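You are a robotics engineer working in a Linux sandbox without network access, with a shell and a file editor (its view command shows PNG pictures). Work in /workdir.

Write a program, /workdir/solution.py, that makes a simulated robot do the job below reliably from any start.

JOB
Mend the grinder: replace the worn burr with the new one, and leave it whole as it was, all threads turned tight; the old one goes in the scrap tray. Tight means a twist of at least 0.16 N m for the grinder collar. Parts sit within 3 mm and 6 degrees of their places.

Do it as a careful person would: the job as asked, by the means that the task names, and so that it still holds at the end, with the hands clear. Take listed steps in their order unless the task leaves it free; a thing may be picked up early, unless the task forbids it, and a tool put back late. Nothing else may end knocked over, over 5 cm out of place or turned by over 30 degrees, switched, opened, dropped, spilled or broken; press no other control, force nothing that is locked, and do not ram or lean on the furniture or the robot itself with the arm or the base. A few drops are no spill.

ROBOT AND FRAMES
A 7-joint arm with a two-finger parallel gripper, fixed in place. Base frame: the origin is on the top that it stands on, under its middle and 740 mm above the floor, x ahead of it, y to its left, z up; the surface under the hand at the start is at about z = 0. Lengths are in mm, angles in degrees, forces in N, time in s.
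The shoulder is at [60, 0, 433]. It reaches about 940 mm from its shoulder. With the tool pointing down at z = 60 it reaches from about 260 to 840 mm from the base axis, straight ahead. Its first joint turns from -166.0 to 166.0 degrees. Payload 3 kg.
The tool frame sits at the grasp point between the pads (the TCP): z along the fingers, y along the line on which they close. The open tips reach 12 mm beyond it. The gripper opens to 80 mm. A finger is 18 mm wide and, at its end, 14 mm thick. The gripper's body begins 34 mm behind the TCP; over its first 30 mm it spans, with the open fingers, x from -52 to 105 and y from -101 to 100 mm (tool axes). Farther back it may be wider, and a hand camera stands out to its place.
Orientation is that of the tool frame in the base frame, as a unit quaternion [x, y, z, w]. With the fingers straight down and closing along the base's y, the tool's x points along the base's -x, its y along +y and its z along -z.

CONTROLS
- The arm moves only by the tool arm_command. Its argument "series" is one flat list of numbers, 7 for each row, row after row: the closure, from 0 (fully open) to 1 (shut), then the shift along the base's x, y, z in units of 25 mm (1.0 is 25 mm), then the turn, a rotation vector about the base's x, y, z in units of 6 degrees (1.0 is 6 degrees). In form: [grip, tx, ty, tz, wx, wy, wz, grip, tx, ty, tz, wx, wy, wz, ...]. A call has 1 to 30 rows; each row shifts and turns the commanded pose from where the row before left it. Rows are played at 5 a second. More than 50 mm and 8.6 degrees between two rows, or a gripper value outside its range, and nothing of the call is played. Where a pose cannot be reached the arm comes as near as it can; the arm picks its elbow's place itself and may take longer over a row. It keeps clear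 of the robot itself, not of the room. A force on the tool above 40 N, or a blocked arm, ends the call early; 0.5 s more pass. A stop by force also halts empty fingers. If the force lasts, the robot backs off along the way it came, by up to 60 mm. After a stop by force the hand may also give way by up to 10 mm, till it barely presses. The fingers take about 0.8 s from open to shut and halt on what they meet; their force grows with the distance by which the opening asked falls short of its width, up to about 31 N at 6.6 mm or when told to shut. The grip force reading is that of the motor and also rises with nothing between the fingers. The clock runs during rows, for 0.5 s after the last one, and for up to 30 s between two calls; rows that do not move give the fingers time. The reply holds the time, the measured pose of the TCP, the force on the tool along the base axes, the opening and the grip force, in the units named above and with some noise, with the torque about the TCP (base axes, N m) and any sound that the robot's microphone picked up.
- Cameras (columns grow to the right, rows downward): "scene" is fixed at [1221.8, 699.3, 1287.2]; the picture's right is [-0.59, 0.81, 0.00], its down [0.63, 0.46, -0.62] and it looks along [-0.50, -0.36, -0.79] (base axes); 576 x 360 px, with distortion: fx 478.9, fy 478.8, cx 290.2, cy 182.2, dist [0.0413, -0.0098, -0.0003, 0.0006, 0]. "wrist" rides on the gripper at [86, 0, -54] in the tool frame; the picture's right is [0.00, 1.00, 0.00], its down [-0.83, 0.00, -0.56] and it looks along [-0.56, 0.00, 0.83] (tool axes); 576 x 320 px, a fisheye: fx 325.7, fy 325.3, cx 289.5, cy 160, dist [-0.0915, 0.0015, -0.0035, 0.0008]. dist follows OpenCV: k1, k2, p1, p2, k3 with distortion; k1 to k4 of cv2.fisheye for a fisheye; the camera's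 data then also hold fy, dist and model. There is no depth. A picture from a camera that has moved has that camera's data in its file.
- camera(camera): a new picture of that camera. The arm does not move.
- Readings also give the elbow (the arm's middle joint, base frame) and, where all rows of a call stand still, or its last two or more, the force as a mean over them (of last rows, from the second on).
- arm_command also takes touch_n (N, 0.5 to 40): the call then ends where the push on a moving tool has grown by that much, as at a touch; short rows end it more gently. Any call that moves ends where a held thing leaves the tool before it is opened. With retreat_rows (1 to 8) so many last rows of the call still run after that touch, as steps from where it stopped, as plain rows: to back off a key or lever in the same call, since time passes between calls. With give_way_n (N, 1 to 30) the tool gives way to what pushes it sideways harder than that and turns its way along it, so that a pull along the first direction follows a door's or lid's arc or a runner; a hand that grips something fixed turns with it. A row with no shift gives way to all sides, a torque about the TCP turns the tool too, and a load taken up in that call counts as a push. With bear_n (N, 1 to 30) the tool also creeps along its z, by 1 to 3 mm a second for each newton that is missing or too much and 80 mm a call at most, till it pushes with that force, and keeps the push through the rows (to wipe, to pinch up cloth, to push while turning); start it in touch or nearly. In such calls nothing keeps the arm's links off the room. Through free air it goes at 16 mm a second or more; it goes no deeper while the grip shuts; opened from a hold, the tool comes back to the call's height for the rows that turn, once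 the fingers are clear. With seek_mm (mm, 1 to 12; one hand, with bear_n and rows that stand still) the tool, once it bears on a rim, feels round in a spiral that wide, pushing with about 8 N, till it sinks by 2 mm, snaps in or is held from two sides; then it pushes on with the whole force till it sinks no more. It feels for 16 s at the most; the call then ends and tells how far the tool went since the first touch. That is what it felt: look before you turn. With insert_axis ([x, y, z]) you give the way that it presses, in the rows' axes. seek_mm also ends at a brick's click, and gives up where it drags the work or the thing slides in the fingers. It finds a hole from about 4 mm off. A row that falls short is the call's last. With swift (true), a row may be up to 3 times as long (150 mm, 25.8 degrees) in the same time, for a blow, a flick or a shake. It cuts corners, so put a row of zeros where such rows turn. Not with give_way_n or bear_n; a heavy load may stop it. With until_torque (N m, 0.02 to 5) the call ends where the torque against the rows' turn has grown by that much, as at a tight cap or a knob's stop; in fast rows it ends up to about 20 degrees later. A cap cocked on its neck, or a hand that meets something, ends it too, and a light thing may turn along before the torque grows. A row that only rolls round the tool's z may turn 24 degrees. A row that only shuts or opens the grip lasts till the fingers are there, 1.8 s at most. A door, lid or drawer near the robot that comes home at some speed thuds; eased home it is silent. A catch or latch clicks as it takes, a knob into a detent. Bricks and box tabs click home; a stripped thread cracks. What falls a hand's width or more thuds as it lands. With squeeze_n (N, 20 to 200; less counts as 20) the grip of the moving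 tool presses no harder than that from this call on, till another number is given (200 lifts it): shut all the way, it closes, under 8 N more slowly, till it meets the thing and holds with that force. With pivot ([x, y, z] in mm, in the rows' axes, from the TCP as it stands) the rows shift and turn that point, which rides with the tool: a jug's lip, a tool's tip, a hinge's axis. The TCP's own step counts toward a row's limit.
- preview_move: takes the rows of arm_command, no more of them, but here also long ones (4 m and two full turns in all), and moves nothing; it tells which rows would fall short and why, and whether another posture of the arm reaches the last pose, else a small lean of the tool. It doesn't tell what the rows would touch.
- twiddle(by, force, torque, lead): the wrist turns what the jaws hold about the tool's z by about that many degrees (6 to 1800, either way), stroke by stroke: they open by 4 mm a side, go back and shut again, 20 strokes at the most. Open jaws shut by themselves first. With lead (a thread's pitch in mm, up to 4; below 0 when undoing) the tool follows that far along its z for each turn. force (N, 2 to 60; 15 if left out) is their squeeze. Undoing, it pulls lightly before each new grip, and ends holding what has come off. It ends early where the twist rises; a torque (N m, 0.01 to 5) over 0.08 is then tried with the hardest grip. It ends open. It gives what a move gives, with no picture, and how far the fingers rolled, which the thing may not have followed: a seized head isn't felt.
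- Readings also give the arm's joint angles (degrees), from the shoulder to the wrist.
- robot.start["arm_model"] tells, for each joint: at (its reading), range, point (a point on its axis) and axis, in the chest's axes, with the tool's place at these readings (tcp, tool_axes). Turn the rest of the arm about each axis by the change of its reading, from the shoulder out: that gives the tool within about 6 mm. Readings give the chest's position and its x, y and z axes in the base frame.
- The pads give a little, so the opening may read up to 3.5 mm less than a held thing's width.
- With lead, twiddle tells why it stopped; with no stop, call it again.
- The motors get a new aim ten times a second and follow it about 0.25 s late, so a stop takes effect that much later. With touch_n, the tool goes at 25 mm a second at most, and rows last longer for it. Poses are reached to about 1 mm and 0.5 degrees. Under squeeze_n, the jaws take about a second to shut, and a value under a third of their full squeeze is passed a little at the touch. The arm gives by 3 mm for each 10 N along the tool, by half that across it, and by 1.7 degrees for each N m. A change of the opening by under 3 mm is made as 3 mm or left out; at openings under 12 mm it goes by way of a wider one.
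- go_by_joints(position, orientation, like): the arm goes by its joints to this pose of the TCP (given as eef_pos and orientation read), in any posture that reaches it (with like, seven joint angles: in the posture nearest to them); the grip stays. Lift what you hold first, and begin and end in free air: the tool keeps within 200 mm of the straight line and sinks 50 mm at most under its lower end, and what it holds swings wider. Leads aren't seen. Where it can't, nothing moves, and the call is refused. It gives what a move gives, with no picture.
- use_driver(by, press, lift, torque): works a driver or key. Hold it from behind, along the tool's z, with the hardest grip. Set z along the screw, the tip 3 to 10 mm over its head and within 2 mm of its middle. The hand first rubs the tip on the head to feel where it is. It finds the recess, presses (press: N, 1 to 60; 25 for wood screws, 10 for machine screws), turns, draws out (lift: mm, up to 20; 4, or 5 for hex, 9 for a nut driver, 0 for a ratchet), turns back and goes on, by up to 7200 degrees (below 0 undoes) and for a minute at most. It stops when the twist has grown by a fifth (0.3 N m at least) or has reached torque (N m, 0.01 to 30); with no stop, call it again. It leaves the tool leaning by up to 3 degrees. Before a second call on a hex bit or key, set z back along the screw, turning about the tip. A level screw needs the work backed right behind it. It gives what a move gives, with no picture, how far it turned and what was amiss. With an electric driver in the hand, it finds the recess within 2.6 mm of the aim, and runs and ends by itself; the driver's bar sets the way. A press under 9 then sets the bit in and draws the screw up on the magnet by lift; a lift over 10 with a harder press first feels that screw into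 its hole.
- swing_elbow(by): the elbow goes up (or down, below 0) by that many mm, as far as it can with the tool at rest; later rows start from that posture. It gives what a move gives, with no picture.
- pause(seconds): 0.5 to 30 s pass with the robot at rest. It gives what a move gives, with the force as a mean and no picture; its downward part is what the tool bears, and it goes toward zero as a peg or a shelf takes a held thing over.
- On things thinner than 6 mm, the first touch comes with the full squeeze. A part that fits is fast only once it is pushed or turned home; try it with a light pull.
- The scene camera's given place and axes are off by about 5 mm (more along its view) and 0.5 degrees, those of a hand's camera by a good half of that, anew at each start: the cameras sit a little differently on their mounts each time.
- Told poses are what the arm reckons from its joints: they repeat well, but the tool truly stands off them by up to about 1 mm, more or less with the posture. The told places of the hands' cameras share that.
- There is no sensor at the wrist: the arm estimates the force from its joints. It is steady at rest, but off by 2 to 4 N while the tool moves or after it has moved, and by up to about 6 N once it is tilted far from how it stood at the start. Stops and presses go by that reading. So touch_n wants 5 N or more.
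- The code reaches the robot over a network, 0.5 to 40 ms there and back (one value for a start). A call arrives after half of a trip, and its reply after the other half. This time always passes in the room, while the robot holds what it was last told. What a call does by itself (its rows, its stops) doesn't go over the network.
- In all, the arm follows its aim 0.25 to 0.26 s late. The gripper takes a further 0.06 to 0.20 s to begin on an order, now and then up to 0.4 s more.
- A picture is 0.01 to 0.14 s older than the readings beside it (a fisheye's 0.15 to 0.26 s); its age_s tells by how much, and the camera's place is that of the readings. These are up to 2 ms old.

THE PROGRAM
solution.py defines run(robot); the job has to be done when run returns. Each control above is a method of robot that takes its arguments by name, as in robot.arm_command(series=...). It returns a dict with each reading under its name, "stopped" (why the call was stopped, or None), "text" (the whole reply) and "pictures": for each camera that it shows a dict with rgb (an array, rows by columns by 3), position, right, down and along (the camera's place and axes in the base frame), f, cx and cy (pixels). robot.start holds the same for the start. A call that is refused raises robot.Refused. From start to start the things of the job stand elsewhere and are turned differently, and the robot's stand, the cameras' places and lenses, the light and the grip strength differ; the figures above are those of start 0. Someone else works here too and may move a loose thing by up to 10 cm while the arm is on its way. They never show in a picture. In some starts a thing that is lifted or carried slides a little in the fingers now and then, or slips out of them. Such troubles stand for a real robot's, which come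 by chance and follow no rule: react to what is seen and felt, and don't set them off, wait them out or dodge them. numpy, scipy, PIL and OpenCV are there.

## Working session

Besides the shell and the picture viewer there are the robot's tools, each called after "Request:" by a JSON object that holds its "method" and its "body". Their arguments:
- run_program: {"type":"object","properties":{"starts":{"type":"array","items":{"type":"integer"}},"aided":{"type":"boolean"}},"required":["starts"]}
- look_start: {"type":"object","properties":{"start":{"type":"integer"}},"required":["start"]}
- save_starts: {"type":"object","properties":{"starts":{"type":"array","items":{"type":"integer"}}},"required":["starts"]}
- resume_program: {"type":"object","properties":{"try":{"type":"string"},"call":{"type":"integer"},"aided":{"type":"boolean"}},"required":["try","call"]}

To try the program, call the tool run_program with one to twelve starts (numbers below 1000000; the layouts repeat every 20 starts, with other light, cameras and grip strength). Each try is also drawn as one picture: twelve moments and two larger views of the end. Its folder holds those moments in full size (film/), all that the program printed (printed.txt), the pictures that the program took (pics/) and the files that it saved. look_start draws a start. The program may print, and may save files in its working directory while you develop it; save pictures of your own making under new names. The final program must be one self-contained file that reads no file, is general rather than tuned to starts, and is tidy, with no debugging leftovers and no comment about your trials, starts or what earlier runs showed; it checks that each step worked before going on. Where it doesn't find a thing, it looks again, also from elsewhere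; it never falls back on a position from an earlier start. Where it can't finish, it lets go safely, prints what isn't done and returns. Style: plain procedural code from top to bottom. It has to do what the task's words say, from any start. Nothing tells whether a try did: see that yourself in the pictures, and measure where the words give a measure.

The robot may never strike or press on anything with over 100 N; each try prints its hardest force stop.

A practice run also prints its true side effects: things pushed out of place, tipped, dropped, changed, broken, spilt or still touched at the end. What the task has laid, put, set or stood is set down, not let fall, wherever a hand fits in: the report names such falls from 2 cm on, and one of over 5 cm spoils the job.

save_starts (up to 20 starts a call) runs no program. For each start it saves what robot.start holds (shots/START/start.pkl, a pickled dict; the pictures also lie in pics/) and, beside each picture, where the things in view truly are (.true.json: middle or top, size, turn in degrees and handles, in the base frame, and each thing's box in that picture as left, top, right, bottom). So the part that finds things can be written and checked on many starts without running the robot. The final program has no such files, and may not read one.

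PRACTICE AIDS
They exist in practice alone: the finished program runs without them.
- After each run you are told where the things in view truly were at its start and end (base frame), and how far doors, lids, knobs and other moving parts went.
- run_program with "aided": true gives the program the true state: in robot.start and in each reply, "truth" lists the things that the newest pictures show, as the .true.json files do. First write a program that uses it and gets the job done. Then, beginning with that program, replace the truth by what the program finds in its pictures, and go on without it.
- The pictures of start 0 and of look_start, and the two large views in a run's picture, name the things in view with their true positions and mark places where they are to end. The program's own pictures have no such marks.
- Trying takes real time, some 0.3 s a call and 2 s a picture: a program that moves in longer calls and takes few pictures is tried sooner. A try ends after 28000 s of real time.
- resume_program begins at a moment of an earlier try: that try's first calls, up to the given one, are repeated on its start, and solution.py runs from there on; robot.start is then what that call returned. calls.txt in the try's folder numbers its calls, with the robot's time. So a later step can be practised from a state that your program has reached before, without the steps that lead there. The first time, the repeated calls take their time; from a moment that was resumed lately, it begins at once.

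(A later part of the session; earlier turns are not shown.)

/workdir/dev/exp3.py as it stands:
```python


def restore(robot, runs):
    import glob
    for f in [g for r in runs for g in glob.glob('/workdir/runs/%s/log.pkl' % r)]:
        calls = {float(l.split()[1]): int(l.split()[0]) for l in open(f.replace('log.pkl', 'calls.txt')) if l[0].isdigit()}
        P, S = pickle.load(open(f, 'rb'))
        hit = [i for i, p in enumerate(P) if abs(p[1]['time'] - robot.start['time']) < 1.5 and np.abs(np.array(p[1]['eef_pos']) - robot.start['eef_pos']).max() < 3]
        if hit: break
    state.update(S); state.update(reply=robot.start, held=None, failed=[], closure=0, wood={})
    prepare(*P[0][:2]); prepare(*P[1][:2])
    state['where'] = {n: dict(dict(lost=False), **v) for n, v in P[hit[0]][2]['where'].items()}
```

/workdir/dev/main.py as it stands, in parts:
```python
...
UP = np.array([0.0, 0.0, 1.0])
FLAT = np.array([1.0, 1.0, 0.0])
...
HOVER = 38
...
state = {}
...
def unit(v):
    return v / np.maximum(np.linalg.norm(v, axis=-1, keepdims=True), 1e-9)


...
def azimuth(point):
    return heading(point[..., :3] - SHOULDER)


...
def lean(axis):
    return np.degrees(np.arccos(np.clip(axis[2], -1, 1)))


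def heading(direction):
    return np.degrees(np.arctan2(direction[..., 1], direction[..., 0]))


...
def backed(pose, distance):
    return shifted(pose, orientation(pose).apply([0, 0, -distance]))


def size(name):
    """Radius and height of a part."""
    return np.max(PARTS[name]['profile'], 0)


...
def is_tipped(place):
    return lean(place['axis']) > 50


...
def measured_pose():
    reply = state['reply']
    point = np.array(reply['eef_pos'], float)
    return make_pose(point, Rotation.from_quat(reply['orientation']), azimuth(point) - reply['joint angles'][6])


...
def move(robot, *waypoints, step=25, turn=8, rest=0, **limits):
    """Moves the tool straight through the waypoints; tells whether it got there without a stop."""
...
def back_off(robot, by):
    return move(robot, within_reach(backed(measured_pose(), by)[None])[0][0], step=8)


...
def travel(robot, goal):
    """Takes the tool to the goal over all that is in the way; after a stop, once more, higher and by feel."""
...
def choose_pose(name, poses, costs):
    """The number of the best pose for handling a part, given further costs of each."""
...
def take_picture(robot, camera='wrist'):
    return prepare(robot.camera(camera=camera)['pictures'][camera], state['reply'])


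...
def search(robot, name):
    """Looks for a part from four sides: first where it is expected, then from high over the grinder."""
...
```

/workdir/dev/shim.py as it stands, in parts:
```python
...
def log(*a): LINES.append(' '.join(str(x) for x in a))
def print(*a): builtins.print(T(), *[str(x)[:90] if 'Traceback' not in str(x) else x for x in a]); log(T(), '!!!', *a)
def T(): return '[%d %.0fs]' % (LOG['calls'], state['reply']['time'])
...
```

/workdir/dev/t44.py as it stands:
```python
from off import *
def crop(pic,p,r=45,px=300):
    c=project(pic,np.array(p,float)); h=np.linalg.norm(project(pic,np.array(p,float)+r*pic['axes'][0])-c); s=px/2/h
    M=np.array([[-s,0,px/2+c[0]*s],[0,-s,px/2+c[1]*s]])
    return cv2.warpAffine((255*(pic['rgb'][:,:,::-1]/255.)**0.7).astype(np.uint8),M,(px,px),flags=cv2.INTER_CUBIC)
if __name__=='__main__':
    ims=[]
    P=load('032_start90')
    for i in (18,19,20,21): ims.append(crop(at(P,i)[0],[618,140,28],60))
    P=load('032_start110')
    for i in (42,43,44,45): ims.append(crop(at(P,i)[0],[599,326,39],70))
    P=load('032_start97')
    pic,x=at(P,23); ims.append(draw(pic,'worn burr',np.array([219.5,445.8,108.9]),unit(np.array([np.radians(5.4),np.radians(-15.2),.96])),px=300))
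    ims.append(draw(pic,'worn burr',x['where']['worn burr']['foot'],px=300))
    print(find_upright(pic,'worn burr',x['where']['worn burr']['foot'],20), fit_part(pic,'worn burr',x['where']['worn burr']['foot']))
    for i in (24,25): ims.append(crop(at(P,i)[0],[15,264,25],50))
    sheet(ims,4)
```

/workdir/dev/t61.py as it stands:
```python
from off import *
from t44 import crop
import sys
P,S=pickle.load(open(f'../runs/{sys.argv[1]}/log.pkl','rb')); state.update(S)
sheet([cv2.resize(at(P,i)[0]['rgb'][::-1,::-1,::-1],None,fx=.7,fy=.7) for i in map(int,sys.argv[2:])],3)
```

```bash
cd /workdir/dev; export OMP_NUM_THREADS=1; cp main.py main_lean.py; cat > exp3b.py <<'EOF'
def roll_up(robot, name):
    place = state['where'][name]; radius, height = size(name); axis = place['axis']
    ahead = unit(axis * FLAT); across = np.cross(ahead, UP); up = np.cross(across, axis)
    pivot = place['foot'] - radius * up
    hinge = 5 * axis + 1.87 * radius * up
    angles = np.linspace(0, lean(axis) - 0.65 * np.degrees(np.arctan(radius / 0.6 / height)), 8)
    points = pivot + Rotation.from_rotvec(angles[:, None] * across, degrees=True).apply(hinge) - 9 * ahead + 12 * UP
    points = np.vstack([points, points[-1] - 25 * ahead])
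    yaws = [y for y in heading(ahead) + np.arange(-360, 361, 180) if -105 <= y - azimuth(pivot) <= 195]
    paths = np.array([[[*p, yaw, 0, 0] for p in points] for yaw in yaws])
    path = paths[choose_pose(name, paths[:, 0], 0)]
    state['closure'] = 1 - radius / 80
    travel(robot, backed(path[0], HOVER))
    move(robot, backed(path[0], 10), rest=2, step=6)
    move(robot, backed(path[0], -8), step=1.5, touch_n=5)
    off = measured_pose() - path[0]
    log(T(), 'touch', off, state['reply']['contact_force'], state['reply']['opening'])
    path[:, 2] += off[2] - 0.5
    ok = move(robot, *path[1:4], step=3, touch_n=20); log(T(), 'mid', ok, state['reply']['contact_force']); take_picture(robot)
    ok = move(robot, *path[4:8], step=3, touch_n=20); log(T(), 'end', ok, state['reply']['contact_force']); take_picture(robot)
    ok = move(robot, *path[8:], step=3, touch_n=20); log(T(), 'out', ok, state['reply']['contact_force']); take_picture(robot)
    back_off(robot, HOVER)
    place.update(foot=pivot * FLAT - radius * ahead, axis=UP)
def _run(robot):
    restore(robot, ['032_start90', '032_start110', '032_start97'])
    name = [n for n, p in state['where'].items() if p['fell']][0]
    place = state['where'][name]
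    for k in range(3):
        place.update(search(robot, name))
        if not is_tipped(place): break
        if 'burr' in name and (state['tray']['middle'] - place['foot']) @ place['axis'] > 0: place.update(foot=place['foot'] + 24 * place['axis'], axis=-place['axis'])
        try: roll_up(robot, name)
        except Setback as e: print(e); back_off(robot, 30)
EOF
cat main.py shim.py exp3.py exp3b.py > ../solution.py
```

```text
(no output)
```

Request:
{"method": "resume_program", "body": {"try": "032_start90", "call": 135, "aided": true}}

```text
start 90: the program ran to its end; ended at 458 s after 88 calls; force stops 0; side effects: none; picture: runs/037_start90/film.png
truly, at the start (base frame, mm): new burr middle [279.0, -33.0, 12.0], turned -158.0 degrees; bean hopper middle [430.0, 90.0, 187.0], turned 0.0 degrees; hopper lid middle [430.0, 90.0, 239.0], turned 0.0 degrees; grinder collar middle [430.0, 90.0, 133.0], turned 0.0 degrees; scrap tray top [660.0, 30.0, 4.0], turned 0.0 degrees
truly, at the end (base frame, mm): new burr middle [279.0, -33.0, 12.0], turned -158.0 degrees; pressure ring middle [430.0, 90.0, 132.0], turned 0.0 degrees; bean hopper middle [459.0, 401.0, 44.0], turned -102.0 degrees; hopper lid middle [600.0, 260.0, 15.0], turned -3.0 degrees; grinder collar middle [622.0, 145.0, 28.0], turned -74.0 degrees; worn burr middle [430.0, 90.0, 117.0], turned 0.0 degrees; scrap tray top [660.0, 30.0, 4.0], turned 0.0 degrees; scrap tray middle [660.0, 30.0, 14.0], turned 0.0 degrees; grinder body middle [430.0, 62.0, 64.0], turned 0.0 degrees
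[88 458s] real 197 s, cpu 81
```

```bash
cd /workdir/runs; d=$(ls -d *_start90 | tail -1); echo $d; cut -c1-200 $d/log.txt | grep -v straighten; cd ../dev; python3 t61.py $d 4 5 6
```

```text
037_start90
[17 264s] pic 3 search collar [624.5 144.5  30.1] lean [-55.5 -14.3] m 0.75 tilt 91 TRUE [602.0, 138.0] z[-11.0, 69.0] tilt 90
[21 299s]    stop {'step': 1.5, 'touch_n': 5} [ 0.4 -0.   6.3  0.3  0.2  0.1]
[21 299s] touch [ 0.4 -0.  -1.7  0.3  0.2  0.1] [0.2, -0.8, 0.6] 28.8
[22 301s] mid True [-1.7, 0.6, -0.9]
[24 304s] end True [-1.6, 2.2, 0.5]
[26 307s] out True [-0.3, -0.5, 1.4]
[46 337s] pic 10 search collar [638.1 148.9  29.9] lean [-54.9 -16.3] m 0.75 tilt 91 TRUE [615.0, 142.0] z[-11.0, 69.0] tilt 90
[50 372s]    stop {'step': 1.5, 'touch_n': 5} [ 1.5  0.3  7.1 -0.   0.1 -0.1]
[50 372s] touch [ 1.5  0.3 -0.9 -0.   0.1 -0.1] [1.0, -1.0, 0.1] 28.5
[51 374s] mid True [0.9, -0.3, 1.4]
[53 377s] end True [-0.7, -0.5, -0.1]
[55 380s] out True [0.4, -0.6, -1.2]
[75 410s] pic 17 search collar [644.6 151.6  29.6] lean [-55.1 -15.8] m 0.76 tilt 90 TRUE [622.0, 145.0] z[-11.0, 69.0] tilt 90
[81 449s]    stop {'step': 1.5, 'touch_n': 5} [ 0.1 -0.5  7.   0.  -0.1 -0.1]
[81 449s] touch [ 0.1 -0.5 -1.   0.  -0.1 -0.1] [-1.0, 0.4, 1.1] 28.8
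[82 451s] mid True [0.0, 0.3, 0.6]
[84 454s] end True [1.2, -0.9, 0.0]
[86 457s] out True [-0.6, 0.5, 0.7]
[88 458s] !!! real 197 s, cpu 81
```

View /workdir/pics/m1.png

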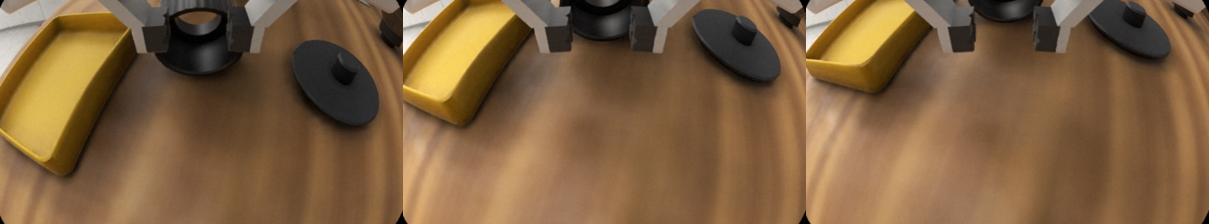

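```bash
cd /workdir/dev; ls -la main*.py shim.py unused.py; wc -l main.py; cat stats.sh; cat shim.py
```

```text
-rw-r--r-- 1 agent agent 63291 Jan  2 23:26 main.py
-rw-r--r-- 1 agent agent 63291 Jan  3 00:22 main_lean.py
-rw-r--r-- 1 agent agent 29789 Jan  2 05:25 main_v0.py
-rw-r--r-- 1 agent agent 49331 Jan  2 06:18 main_v22.py
-rw-r--r-- 1 agent agent 54904 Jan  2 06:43 main_v25.py
-rw-r--r-- 1 agent agent 57192 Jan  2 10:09 main_v29.py
-rw-r--r-- 1 agent agent 57393 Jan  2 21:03 main_v32.py
-rw-r--r-- 1 agent agent  4848 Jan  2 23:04 shim.py
-rw-r--r-- 1 agent agent  1722 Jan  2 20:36 unused.py
1318 main.py
#!/bin/bash
# per try: leaning grips, failed set-downs, unseen parts, stops
for d in /workdir/runs/$1_start*; do python3 - $d <<'PY'
import sys,re
L=open(sys.argv[1]+'/log.txt').read().split('\n')
num=lambda s:[float(x) for x in s.split()]
lean=[];down=[]
for l in L:
    m=re.search(r'grip (.*?) \[(.*?)\] err',l)
    if m and abs(num(m[2])[4])+abs(num(m[2])[5])>5: lean.append('%s%d'%(m[1][:3],num(m[2])[4]))
    m=re.search(r'down (\w+) \[(.*?)\] F',l)
    if m and (num(m[2])[2]>2.2 or m[1]=='True'): down.append(num(m[2])[2])
none=[re.search(r'see (.*) None',l)[1] for l in L if re.search(r'see .* None',l)]
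stops=[l for l in L if ' stop ' in l and "'step': 1.5" not in l]
odd=[l for l in L if 'REFUSED' in l or 'thud' in l or 'crack' in l or 'out of reach' in l]
low=[float(m[1]) for l in L for m in [re.search(r'see .* m (\S+)',l)] if m]
if lean or down or none or stops or odd or min(low)<0.66: print(sys.argv[1].split('start')[1],'lean',lean,'down',down,'none',none,'stops',len(stops),'odd',len(odd),'low',min(low))
PY
done


# ======== development logging ========
import pickle, time, traceback, functools
np.set_printoptions(precision=1, suppress=True, linewidth=200)
LOG = dict(pics=[], truth={}, calls=0)
NAMES = {'lid': 'hopper lid', 'hopper': 'bean hopper', 'collar': 'grinder collar', 'ring': 'pressure ring', 'worn burr': 'worn burr', 'new burr': 'new burr'}
USUAL = ('time','eef_pos','orientation','contact_force','ft_torque','opening','finger_force','joint angles','elbow','chest position','chest axes',"joints allow a turn about the tool's z of",'mean force','hardest press of base, trunk or arm so far','stops so far')
import builtins
LINES = []
def log(*a): LINES.append(' '.join(str(x) for x in a))
def print(*a): builtins.print(T(), *[str(x)[:90] if 'Traceback' not in str(x) else x for x in a]); log(T(), '!!!', *a)
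def T(): return '[%d %.0fs]' % (LOG['calls'], state['reply']['time'])
def true_of(name):
    t = LOG['truth'].get(NAMES.get(name))
    return '' if not t else 'TRUE %s z%s tilt %s' % (t['centre'][:2], t['foot_top_z'], t['tilt'])
class Spy:
    def __init__(self, robot): self.robot = robot; self.start = robot.start; self.Refused = robot.Refused
    def __getattr__(self, key):
        def call(**kw):
            before = state['reply']['joint angles']
            try: r = getattr(self.robot, key)(**kw)
            except self.Refused as e:
                log('   ', T(), key, 'REFUSED', e); raise
            if key == 'go_by_joints' and max(abs(before[2]), abs(before[4]), abs(r['joint angles'][2])) > 22: log('   ', T(), 'straighten', np.round(before), np.round(r['joint angles']))
            LOG['calls'] += 1
            if key == 'camera': LOG['truth'] = {t['name']: t for t in r.get('truth', []) if 'centre' in t}
            elif key != 'preview_move':
                extra = [l[:150] for l in r['text'].split('\n') if l.split(':')[0] not in USUAL and l.strip()]
                extra = [l for l in extra if 'changed by as much as was asked' not in l]
                if extra: log('   ', T(), key, r['eef_pos'], 'op', r['opening'], 'F', r['contact_force'], extra)
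            return r
        return call
def wrap(name, after):
    inner = globals()[name]
    def outer(*a, **k):
        r = inner(*a, **k); after(r, *a, **k); return r
    globals()[name] = outer
def fmt(f): return 'None' if not f else '%s lean %s m %.2f' % (f['foot'], np.degrees(f['axis'][:2]), f.get('match', -1))
def _pic(pic, robot, camera='wrist'):
    LOG['pics'].append(({k: v for k, v in pic.items() if k not in ('light', 'tint')}, {k: v for k, v in state['reply'].items() if k not in ('pictures', 'truth', 'text')},
                        dict(call=LOG['calls'], truth=LOG['truth'], held=state['held'], in_hand=state.get('in_hand'), where={k: dict(v) for k, v in state.get('where', {}).items()})))
wrap('take_picture', _pic)
wrap('recognise', lambda r, pic, name, half: log(T(), 'pic', len(LOG['pics']) - 1, 'see', name, fmt(r), true_of(name)))
wrap('survey', lambda r, robot: log(T(), 'survey mount', state['mount'], 'G', grinder_centre(), 'tray', state['tray']['middle'], 'burr', fmt(state['where']['new burr']), state['reply']['joint angles']))
wrap('close_on', lambda r, robot, name, pose: log(T(), 'grip', name, pose, 'err', measured_pose() - pose, 'op', state['reply']['opening'], 'j', np.round(state['reply']['joint angles'])))
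_check = check_grip
def check_grip(robot):
    before = state['in_hand'].copy(); _check(robot)
    log(T(), 'pic', len(LOG['pics']) - 1, 'held', state['held'], state['in_hand'][0], np.degrees(state['in_hand'][1][:2]), 'change', state['in_hand'][0] - before[0], 'at', held_place()[0], true_of(state['held']))
_move = move
def move(robot, *w, **k):
    r = _move(robot, *w, **k)
    if k.get('touch_n') == 6: log(T(), '   down', r, measured_pose()[:3] - w[0][:3] + 18 * UP, 'F', state['reply']['contact_force'], w[-1], np.round(state['reply']['joint angles']))
    elif not r: log(T(), '   stop', k, measured_pose() - w[-1])
    return r
wrap('feels_tight', lambda r, robot: log(T(), 'tight', r, state['reply']['ft_torque'], measured_pose()[3] - state['yaw']))
wrap('stand_up', lambda r, robot: log(T(), 'stood up', state['chosen'], np.round(state['reply']['joint angles'])))
wrap('find_tray', lambda r, pic, near, half: half == 300 and log(T(), 'tray', r and (r['middle'], r['shown'])))
_run = run
def run(robot):
    t = time.time()
    try:
        _run(Spy(robot))
    except Exception:
        print(traceback.format_exc())
    print('real %.0f s, cpu %.0f' % (time.time() - t, time.process_time()))
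    open('log.txt', 'w').write('\n'.join(LINES) + '\n')
    pickle.dump((LOG['pics'], {k: v for k, v in state.items() if k != 'reply'}), open('log.pkl', 'wb'))
wrap('search', lambda r, robot, name: log(T(), 'pic', len(LOG['pics']) - 1, 'search', name, fmt(r), 'tilt %.0f' % lean(r['axis']), true_of(name)))
```

```bash
cd /workdir/dev; sed -n 1,460p main.py
```

```text
"""Replaces the worn burr of a coffee grinder.

The grinder is taken apart from the top, the worn burr is laid in the scrap tray, and the stack is
built up again on the new burr. Every part is found by fitting its outline to the hand camera's picture.
A pose of the tool is [x, y, z, yaw, pitch, roll], with zero angles for fingers straight down.
"""
import cv2
import numpy as np
from scipy import ndimage
from scipy.optimize import least_squares
from scipy.spatial.transform import Rotation

UP = np.array([0.0, 0.0, 1.0])
FLAT = np.array([1.0, 1.0, 0.0])
DOWN = Rotation.from_quat([0, 1, 0, 0])
SHOULDER = np.array([60.0, 0.0, 433.0])
CAMERA_AT = np.array([86.0, 0.0, -54.0])
HAND_BODY = np.array([(x, y, z) for x in (-52, -10, 35) for y in range(-100, 101, 25) for z in (-34, -100)]
                     + [(x, y, z) for x in (70, 105) for y in (-35, 0, 35) for z in (-34, -80)])
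ARM_SPHERES = np.array([(0, 0, 55), (0, 80, 55), (-75, 80, 45), (-150, 50, 55), (-230, 0, 65)])  # along joints 5 and 6; radius
TWISTS = np.array([0, 0, 1, 0, 1, 0, 0])  # the joints that take the arm out of its plane
SURVEY_HEIGHT = 480
ROUTE_HEIGHT = 340
HOVER = 38
TRAY_FLOOR = 4
GRINDER_TOP = 106
THREAD_PITCH = 2.0
THREAD_LENGTH = 6.0
TIGHT_TORQUE = 0.4
STAND_UP_PATH = np.array([(82, 94), (72, 94), (50, 101), (15, 105), (-25, 101)])  # x and z of the TCP as it tips that hopper back

# profile: (radius, height) corners of the turned part; edges: the corners that show as lines, under: from below only;
# face: a circle on its top, whose warmth and brightness lie in the given ranges relative to the bench;
# home: height of its foot in the grinder; sunk: how much of it is hidden there; over: the part that centres it there;
# hold, side: where the TCP grips it; width: the opening then; open: the opening to go round it;
# settles: a tilt from which it surely falls back onto its foot.
DARK = dict(warmth=(-9, -1.0), brightness=(-9, -0.2))
STEEL = dict(warmth=(-9, -0.9), brightness=(-1.2, 9))
BURR = dict(profile=[(15, 0.6), (21, 0.6), (21, 22.8), (19.8, 24), (16.5, 24), (14.9, 22.3)], edges=[1, 2, 5], under=[0],
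            face=(18, 24), home=105, sunk=14, over='seat', hold=28.5, side=0, width=41, open=62, settles=42)
PARTS = {
    'lid': dict(DARK, profile=[(0, 0), (42, 0), (42, 7), (46.8, 7), (47, 9.6), (45.5, 11), (11, 11.4), (11, 27.5), (9.5, 29), (0, 29)],
                edges=[3, 4, 6, 7], under=[1], face=(30, 11), home=224, over='hopper', hold=25, side=0, width=21, open=50),
    'hopper': dict(profile=[(12, -0.6), (15.9, -0.6), (15.9, 12), (25.2, 12), (25, 31.8), (46.2, 64), (46.2, 87), (43.7, 87),
                            (43.7, 64.3), (22.5, 32.2), (12, 24)],
                   edges=[1, 3, 4, 5, 6, 7, 8, 9], under=[0], face=(17, 28), warmth=(-9, 0.3), brightness=(-9, -0.5),
                   home=143, sunk=13, over='collar', hold=81, side=44.8, width=2.5, open=24),
    'collar': dict(DARK, profile=[(25, 0), (28.9, 0.2), (29, 46.1), (28, 47), (18, 47), (16.5, 45.7), (16.5, 33), (25, 33)],
                   edges=[1, 2, 5], under=[0, 6], face=(23, 47), home=109, over='ring', hold=39, side=0, width=57, open=80, settles=31),
    'ring': dict(profile=[(11, 0), (14.5, 0), (14.5, 5.6), (22.6, 5.6), (22.6, 15.2), (21.7, 16), (13, 16), (11, 14)],
                 edges=[3, 4, 7], under=[0, 1], face=(17, 16), warmth=(-9, -0.8), brightness=(0.2, 9),
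                 home=124, over='new burr', hold=15, side=0, width=44.5, open=66),
    'worn burr': dict(BURR, warmth=(-0.9, 9), brightness=(-9, -0.8)),
    'new burr': dict(BURR, **STEEL),
    'seat': dict(BURR, **STEEL, profile=[(22.1, 0), (24.3, 0), (24.3, 13.8), (22.1, 13.4)], edges=[2, 3], face=(23.2, 14), sunk=0),
}

state = {}


class Setback(Exception):
    """A step went wrong in a way that another attempt may mend."""


class Stuck(Exception):
    """The job cannot be finished."""


# ---------------------------------------------------------------- geometry

def unit(v):
    return v / np.maximum(np.linalg.norm(v, axis=-1, keepdims=True), 1e-9)


def apart(a, b):
    return np.linalg.norm(a[..., :2] - b[..., :2], axis=-1)


def azimuth(point):
    return heading(point[..., :3] - SHOULDER)


def outward(point):
    return unit((point[..., :3] - SHOULDER) * FLAT)


def lean(axis):
    return np.degrees(np.arccos(np.clip(axis[2], -1, 1)))


def heading(direction):
    return np.degrees(np.arctan2(direction[..., 1], direction[..., 0]))


def circle(radius, z, count=16):
    a = np.arange(count) * 2 * np.pi / count
    return np.stack([radius * np.cos(a), radius * np.sin(a), z + 0 * a], 1)


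def plane_grid(centre, half, z, step):
    span = np.arange(-half, half + step / 2, step)
    x, y = np.meshgrid(centre[0] + span, centre[1] + span)
    return np.stack([x, y, z + 0 * x], -1)


def turn_between(a, b):
    across = np.cross(a, b)
    return Rotation.from_rotvec(unit(across) * np.arctan2(np.linalg.norm(across), a @ b))


def orientation(pose):
    return Rotation.from_euler('ZYX', np.array(pose)[..., 3:], degrees=True) * DOWN


def make_pose(point, rotation, near_yaw):
    angles = (rotation * DOWN.inv()).as_euler('ZYX', degrees=True)
    angles[0] += 360 * np.round((near_yaw - angles[0]) / 360)
    return np.array([*point, *angles])


def shifted(pose, by):
    return pose + np.array([*by, 0, 0, 0])


def backed(pose, distance):
    return shifted(pose, orientation(pose).apply([0, 0, -distance]))


def size(name):
    """Radius and height of a part."""
    return np.max(PARTS[name]['profile'], 0)


def middle_of(name, place):
    return place['foot'] + size(name)[1] / 2 * place['axis']


def depth(name, axis):
    """How far a part with this axis reaches below its foot."""
    return np.max(np.array(PARTS[name]['profile']) @ [np.linalg.norm(axis[:2]), -axis[2]])


# ---------------------------------------------------------------- pictures

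def camera_frame(pic, mount=None):
    """Place and axes of a camera; for the hand's camera with the measured error of its mount."""
    if pic['model'] != 'fisheye':
        return pic['position'], pic['axes']
    mount = state['mount'] if mount is None else mount
    turn = Rotation.from_rotvec(mount[3:], degrees=True).as_matrix()
    return pic['position'] + mount[:3] @ pic['axes'], turn @ pic['axes']


def project(pic, points, mount=None):
    eye, axes = camera_frame(pic, mount)
    x, y, z = np.moveaxis((points - eye) @ axes.T, -1, 0)
    k = pic['dist']
    if pic['model'] == 'fisheye':
        rho = np.maximum(np.hypot(x, y), 1e-9)
        angle = np.arctan2(rho, z)
        q = np.minimum(angle, 1.3) ** 2
        scale = angle * (1 + q * (k[0] + q * (k[1] + q * (k[2] + q * k[3])))) / rho
    else:
        z = np.maximum(z, 1e-3)
        q = np.minimum((x * x + y * y) / z ** 2, 1)
        scale = (1 + q * (k[0] + q * (k[1] + q * k[4]))) / z
    return np.stack([pic['f'] * x * scale + pic['cx'], pic['fy'] * y * scale + pic['cy']], -1)


def sample(image, uv, outside=np.nan):
    flat = uv.reshape(-1, 2)
    rows = np.resize(flat, (len(flat) // 1000 + 1, 1000, 2)).astype(np.float32)
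    found = cv2.remap(image, rows, None, cv2.INTER_LINEAR, borderValue=[outside] * 4)
    return found.reshape(-1, *image.shape[2:])[:len(flat)].reshape(*uv.shape[:-1], *image.shape[2:])


def share(pic, mask, points):
    """The share of each set of points that falls on the mask."""
    return sample(np.float32(mask), project(pic, points), 0).mean(-1)


def prepare(picture, reading):
    """A picture with its linear light, its colours relative to the bench's wood, and the hand's state."""
    pic = dict(picture, position=np.array(picture['position'], float), tcp=np.array(reading['eef_pos'], float),
               tool=Rotation.from_quat(reading['orientation']).as_matrix(), opening=reading['opening'])
    u, _, vt = np.linalg.svd(np.array([pic['right'], pic['down'], pic['along']], float))
    pic['axes'] = u @ vt
    pic['light'] = cv2.GaussianBlur((pic['rgb'].astype(np.float32) / 255) ** 2.2, (0, 0), 0.6)
    red, green, blue = np.moveaxis(np.log(cv2.GaussianBlur(pic['light'], (0, 0), 0.8) + 0.002), -1, 0)
    colours = np.stack([red - green, green - blue, green], -1)
    if pic['model'] not in state['wood']:
        brown = ((colours > [0.35, 0.5, -4]) & (colours < [1.2, 1.8, 0])).all(-1)
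        state['wood'][pic['model']] = np.median(colours[brown], 0) if brown.any() else np.array([0.7, 1.0, -2.0])
    wood = state['wood'][pic['model']]
    woody = (np.abs(colours - wood) < [0.2, 0.25, 2]).all(-1)
    pic['tint'] = colours - np.float32(np.median(colours[woody], 0) if woody.mean() > 0.03 else wood)
    return pic


def is_wood(pic):
    red, yellow, bright = np.moveaxis(pic['tint'], -1, 0)
    return (np.abs(red) < 0.3) & (np.abs(yellow) < 0.55) & (bright > -1.8) & (red + yellow > -0.6)


def is_red(pic):
    return (pic['tint'][..., 0] > 0.6) & (pic['tint'][..., 1] < -0.3)


def is_yellow(pic):
    red, yellow, bright = np.moveaxis(pic['tint'], -1, 0)
    return (yellow > 0.45 + 1.5 * np.maximum(red, 0)) & (red < 0.3) & (bright > -1.5)


def is_dark(pic):
    red, yellow, bright = np.moveaxis(pic['tint'], -1, 0)
    return (red + yellow < -1.1) & (bright < -0.7)


def behind_fingers(pic, points):
    local = (points - pic['tcp']) @ pic['tool']
    hidden = np.zeros(points.shape[:-1], bool)
    for x in (-11, 0, 11):
        part = (CAMERA_AT[0] - x) / np.maximum(CAMERA_AT[0] - local[..., 0], 1e-3)
        y = np.abs(local[..., 1]) * part - pic['opening'] / 2
        z = CAMERA_AT[2] + (local[..., 2] - CAMERA_AT[2]) * part
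        hidden |= (part < 1) & (z < 15) & (y > -3) & (y < 20 + 1.5 * np.maximum(5 - z, 0))
    return hidden


# ---------------------------------------------------------------- finding the parts in a picture

def part_frame(pic, foot, axis):
    """Axes of a part, z along its axis and x towards the camera, and the camera's place in them."""
    eye = camera_frame(pic)[0] - foot
    x = unit(eye - (eye @ axis) * axis)
    axes = np.array([x, np.cross(axis, x), axis])
    return axes, axes @ eye


def outline(name, eye):
    """The lines that a part shows to an eye in its own frame: points, tangents and corner numbers (-1 on a flank)."""
    profile = np.array(PARTS[name]['profile'], float)
    points, tangents, corners = [], [], []
    for i in PARTS[name]['edges'] + (PARTS[name]['under'] if eye[2] < 0 else []):
        ring = circle(*profile[i], int(2.5 * profile[i, 0]))
        points.append(ring)
        tangents.append(unit(np.cross(UP, ring)))
        corners += [i] * len(ring)
    for start, end in zip(profile, profile[1:]):
        dr, dz = end - start
        cosine = (start[0] + dr / max(dz, 1e-6) * (eye[2] - start[1])) / eye[0]
        if dz > 6 and abs(cosine) < 1:
            r, z = np.linspace(start, end, int(dz / 2.5) + 2)[1:-1].T
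            for sine in np.sqrt(1 - cosine ** 2) * np.array([-1, 1]):
                points.append(np.stack([r * cosine, r * sine, z], 1))
                tangents.append(np.tile(unit(np.array([dr * cosine, dr * sine, dz])), (len(r), 1)))
                corners += [-1] * len(r)
    points, tangents = np.vstack(points), np.vstack(tangents)
    solid = cv2.fillPoly(np.zeros((400, 200), np.uint8), [np.int32(np.round(profile * 4 + [0, 8]))], 1)
    solid = cv2.erode(solid, np.ones((3, 3)))
    rays = points[:, None] + unit(eye - points)[:, None] * np.arange(1.0, 100)[:, None]
    r = np.minimum(np.hypot(rays[..., 0], rays[..., 1]) * 4 + 0.5, 199).astype(int)
    z = np.clip(rays[..., 2] * 4 + 8.5, 0, 399).astype(int)
    seen = ~solid[z, r].any(1)
    return points[seen], tangents[seen], np.array(corners)[seen]


def find_edges(pic, points, tangents, reach):
    """The picture's nearest clear edge across each point: its pixel, normal and weight, and whether it is in view."""
    uv = project(pic, points)
    along = unit(project(pic, points + 0.5 * tangents) - uv)
    normal = along[:, ::-1] * [1, -1]
    steps = np.arange(-reach - 1, reach + 1.01, 0.5)
    strip = uv[:, None, None] + steps[:, None, None] * normal[:, None, None] + np.arange(-2, 3)[:, None] * along[:, None, None]
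    light = sample(pic['light'], strip).mean(2)
    in_view = np.isfinite(light).all((1, 2)) & ~behind_fingers(pic, points)
    light = np.nan_to_num(light)
    slope = np.sqrt(((light[:, 2:] - light[:, :-2]) ** 2).mean(2))
    left, mid, right = slope[:, :-2], slope[:, 1:-1], slope[:, 2:]
    peaks = np.where((mid >= left) & (mid > right), mid / (light[:, 2:-2].mean(2) + 0.01), 0)
    best = np.argmax(np.sqrt(peaks) * np.exp(-0.7 * (steps[2:-2] / reach) ** 2), 1)
    left, mid, right, strength = (values[np.arange(len(uv)), best] for values in (left, mid, right, peaks))
    shift = steps[2:-2][best] + 0.25 * np.clip((right - left) / np.maximum(2 * mid - left - right, 1e-6), -1, 1)
    return uv + shift[:, None] * normal, normal, np.minimum(strength / 0.12, 1) * in_view, in_view


def fit_part(pics, name, foot, axis=UP, slack=(5, 5, 0, 0, 0, 0), reaches=(3, 2, 2), frame=np.eye(3)):
    """Pulls a part's outline onto the pictures' edges; slack is how freely it shifts along and turns about the frame's axes."""
    middle = size(name)[1] / 2
    hidden = PARTS[name].get('sunk', 0) - abs(foot[2] - PARTS[name]['home'])

    def moved(x):
        shift, turn = (x * slack).reshape(2, 3) @ frame.T
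        turned = Rotation.from_rotvec(turn, degrees=True).apply(axis)
        return foot + shift + middle * (axis - turned), turned

    def misses(x):
        place, turned = moved(x)
        pixels = [project(pic, local @ part_frame(pic, place, turned)[0] + place) for pic, local in zip(pics, outlines)]
        return ((np.vstack(pixels) - uv) * normal).sum(1)

    x = np.zeros(6)
    for reach in reaches:
        outlines, edges = [], []
        for pic in pics:
            axes, eye = part_frame(pic, *moved(x))
            local, tangents, _ = outline(name, eye)
            shown = local[:, 2] >= hidden
            outlines.append(local[shown])
            edges.append(find_edges(pic, local[shown] @ axes + moved(x)[0], tangents[shown] @ axes, reach))
        uv, normal, weight, in_view = map(np.concatenate, zip(*edges))
        miss = misses(x)
        slopes = np.array([(misses(x + 1e-3 * e) - miss) / 1e-3 if s else 0 * miss for e, s in zip(np.eye(6), slack)])
        for _ in range(3):
            trust = slopes * weight / (1 + (3 * miss / reach) ** 2) / 4
            step = np.linalg.solve(trust @ slopes.T + np.eye(6), trust @ miss + x)
            x, miss = x - step, miss - step @ slopes
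    match = (weight * np.exp(-0.5 * miss ** 2)).sum() / max(in_view.sum(), 0.4 * len(in_view))
    return dict(foot=moved(x)[0], axis=moved(x)[1], match=match)


def best_fit(fits, least=0):
    """The fit that matches best, or None if none matches that well."""
    return max((fit for fit in fits if fit and fit['match'] >= least), key=lambda fit: fit['match'], default=None)


def has_colour(name, tint):
    warmth, brightness = tint[..., 0] + tint[..., 1], tint[..., 2]
    (least_warm, most_warm), (darkest, brightest) = PARTS[name]['warmth'], PARTS[name]['brightness']
    return (least_warm < warmth) & (warmth < most_warm) & (darkest < brightness) & (brightness < brightest)


def edge_directions(pic, grid, step):
    """The picture's edges on a level grid, as complex numbers: how clear each is, and twice the angle of its normal."""
    view = cv2.GaussianBlur(sample(pic['light'], project(pic, grid)), (0, 0), 1.0)
    dy, dx = np.gradient(np.log(view + 0.01), axis=(0, 1))
    slope = np.nan_to_num(((dx + 1j * dy) ** 2).mean(2))
    return slope / (np.abs(slope) + 0.004 * step ** 2)


def agreement(edges, cells, normals, rim):
    """How well lines with these normals, so many cells away, agree with the edges; for each cell inside the rim."""
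    columns, rows = np.clip(np.round(cells[:, :2]), -rim, rim).astype(int).T + rim
    kernel = np.zeros((2 * rim + 1, 2 * rim + 1), complex)
    np.add.at(kernel, (rows, columns), np.exp(2j * np.radians(heading(normals))))
    return sum(cv2.filter2D(np.float32(side(edges)), -1, np.float32(side(kernel))) for side in (np.real, np.imag))[rim:-rim, rim:-rim]


def circle_scores(pic, name, foot, half, step):
    """How well the circles of an upright part agree with the picture at each place of a square round foot."""
    axes, eye = part_frame(pic, foot, UP)
    local, _, corners = outline(name, eye)
    rim = int(50 / step)
    total = 0
    for i in PARTS[name]['edges']:
        grid = plane_grid(foot, half + rim * step, foot[2] + PARTS[name]['profile'][i][1], step)
        points = local[corners == i] @ axes
        total = total + agreement(edge_directions(pic, grid, step), points / step, points, rim)
    return total / (corners >= 0).sum()


def likely_places(pic, name, foot, half):
    """The places at the height of foot and within half of it where the circles and colour of an upright part show best."""
    step = 0.5 if half <= 30 else 1.0 if half <= 200 else 2.0
    scores = circle_scores(pic, name, foot, half, step)
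    peaks = (scores == ndimage.maximum_filter(scores, 7)) & (scores > 0.3)
    places = plane_grid(foot, half, foot[2], step)[peaks][np.argsort(-scores[peaks])]
    faces = sample(pic['tint'], project(pic, places[:60, None] + circle(*PARTS[name]['face'], 32)), 0)
    return places[:60][has_colour(name, np.median(faces, 1))][:4]


def find_upright(pic, name, foot, half):
    """The part standing at the height of foot and within half of it, or None."""
    return best_fit([fit_part([pic], name, place) for place in likely_places(pic, name, foot, half)], 0.55)


def find_leaning(pic, name, foot):
    """The part near foot, free to have risen and leant."""
    fit = fit_part([pic], name, foot, UP, (4, 4, 4, 5, 5, 0), (8, 5, 3, 2, 2))
    if fit['match'] > 0.7:
        return fit
    height, shifts, axes = size(name)[1], [np.zeros(3), 5 * UP, -5 * UP, *circle(5, 0, 4)], [UP, *unit(UP + circle(0.2, 0, 4))]
    return best_fit([fit] + [fit_part([pic], name, foot + shift + height * (UP - axis), axis, (6, 6, 6, 10, 10, 0), (12, 8, 5, 3, 2, 2))
                             for shift in shifts for axis in axes])


def onto_level(pic, points, z):
    """Where the camera's rays through the points meet the level z."""
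    camera = camera_frame(pic)[0]
    return camera + (points - camera) * (z - camera[2]) / (points - camera)[..., 2:]


def likely_patches(pics, name, near, half):
    """The places at the level of near and within half of it where the views show a patch of the part's colour and size."""
    grid = plane_grid(near, half, near[2], 4)
    views = np.array([sample(np.float32(has_colour(name, pic['tint'])), project(pic, grid)) for pic in pics])
    coloured = np.nansum(views, 0) / (np.isfinite(views).sum(0) + 0.3)
    width = size(name)[0] / 10
    patches = ndimage.gaussian_filter(coloured, width) - 0.7 * ndimage.gaussian_filter(coloured, 2.5 * width)
    peaks = (patches == ndimage.maximum_filter(patches, 7)) & (patches > 0.08)
    return grid[peaks][np.argsort(apart(grid[peaks], near) / 1000 - patches[peaks])]


def likely_poses(pics, name, patch, floor):
    """For each tilt, the foot and axis at which a part near the patch, on the floor or a little over it, agrees best with the views."""
    def placed(axis):
        foot = (patch - height / 2 * axis) * FLAT + (floor + depth(name, axis)) * UP
        middle, scores = foot + height / 2 * axis, 0
        for pic, directions in zip(pics, edges):
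            axes, eye = part_frame(pic, foot, axis)
            local, tangents, _ = outline(name, eye)
            points, ahead = onto_level(pic, foot + np.array([local, local + tangents]) @ axes, patch[2])
            found = agreement(directions, (points - onto_level(pic, middle, patch[2])) / 2, np.cross(UP, ahead - points), rim)
            scores += sample(found, (onto_level(pic, middle + shifts, patch[2]) - patch)[:, :2] / 2 + 24, 0) / len(points)
        return dict(foot=foot + shifts[scores.argmax()], axis=axis, match=scores.max())

    height, rim = size(name)[1], int(np.hypot(*size(name) * [1, 0.5]) * 0.7)
    edges = [edge_directions(pic, plane_grid(patch, 2 * (rim + 24), patch[2], 2), 2) for pic in pics]
    shifts = np.vstack([plane_grid(np.zeros(2), 28, z, 2).reshape(-1, 3) for z in (0, 4, 8, 12)])
    tilts = np.radians(np.arange(0, 91 if 'burr' in name else 181, 22.5))  # a burr is the same either way up
    return [best_fit(map(placed, circle(np.sin(tilt), np.cos(tilt), 1 + int(24 * np.sin(tilt))))) for tilt in tilts]


def colour_share(pics, name, fit):
    """The share of a fit's surface that has the part's colour in the views."""
    local = np.vstack([circle(0.9 * r, z, 12) for r, z in PARTS[name]['profile']])
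    points = fit['foot'] + local @ part_frame(pics[0], fit['foot'], fit['axis'])[0]
    coloured = np.array([sample(np.float32(has_colour(name, pic['tint'])), project(pic, points)) for pic in pics])
    return np.nansum(coloured) / (np.isfinite(coloured).sum() + 1)


def hollowness(pics, centre, normal):
    """How much darker an end of the collar is inside its rim. That tells the open end from the flat top."""
    contrasts = [0.6]
    for pic in pics:
        axes, eye = part_frame(pic, centre, normal)
        if unit(eye)[2] > 0.1:
            rim, inside = (sample(pic['tint'], project(pic, centre + circle(r, 0, 32) @ axes), 0)[:, 2] for r in (27, 20))
            contrasts.append(np.median(rim - inside))
    return np.mean(contrasts)


def fit_freely(pics, name, guess):
    """Fits a part to several views in any attitude."""
    def fit_from(foot, axis):
        return fit_part(pics, name, foot, axis, (4, 4, 4, 8, 8, 8), (8, 5, 3, 2, 2))

    fit = fit_from(guess['foot'], guess['axis'])
    foot, top, axis = fit['foot'], fit['foot'] + size(name)[1] * fit['axis'], fit['axis']
    return fit_from(top, -axis) if name == 'collar' and hollowness(pics, top, axis) > hollowness(pics, foot, -axis) else fit


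def calibrate(pics, foot):
    """Finds the error of the hand camera's mount from views of the lid, and returns the lid's place."""
    def misses(x):
        found = [((project(pic, rim + [*x[6:], foot[2]], x[:6]) - uv) * normal).sum(1) * weight for pic, rim, uv, normal, weight in views]
        return np.concatenate([*found, x[:3] / 2, x[3:6] / 0.2])

    for _ in range(2):
        views = []
```

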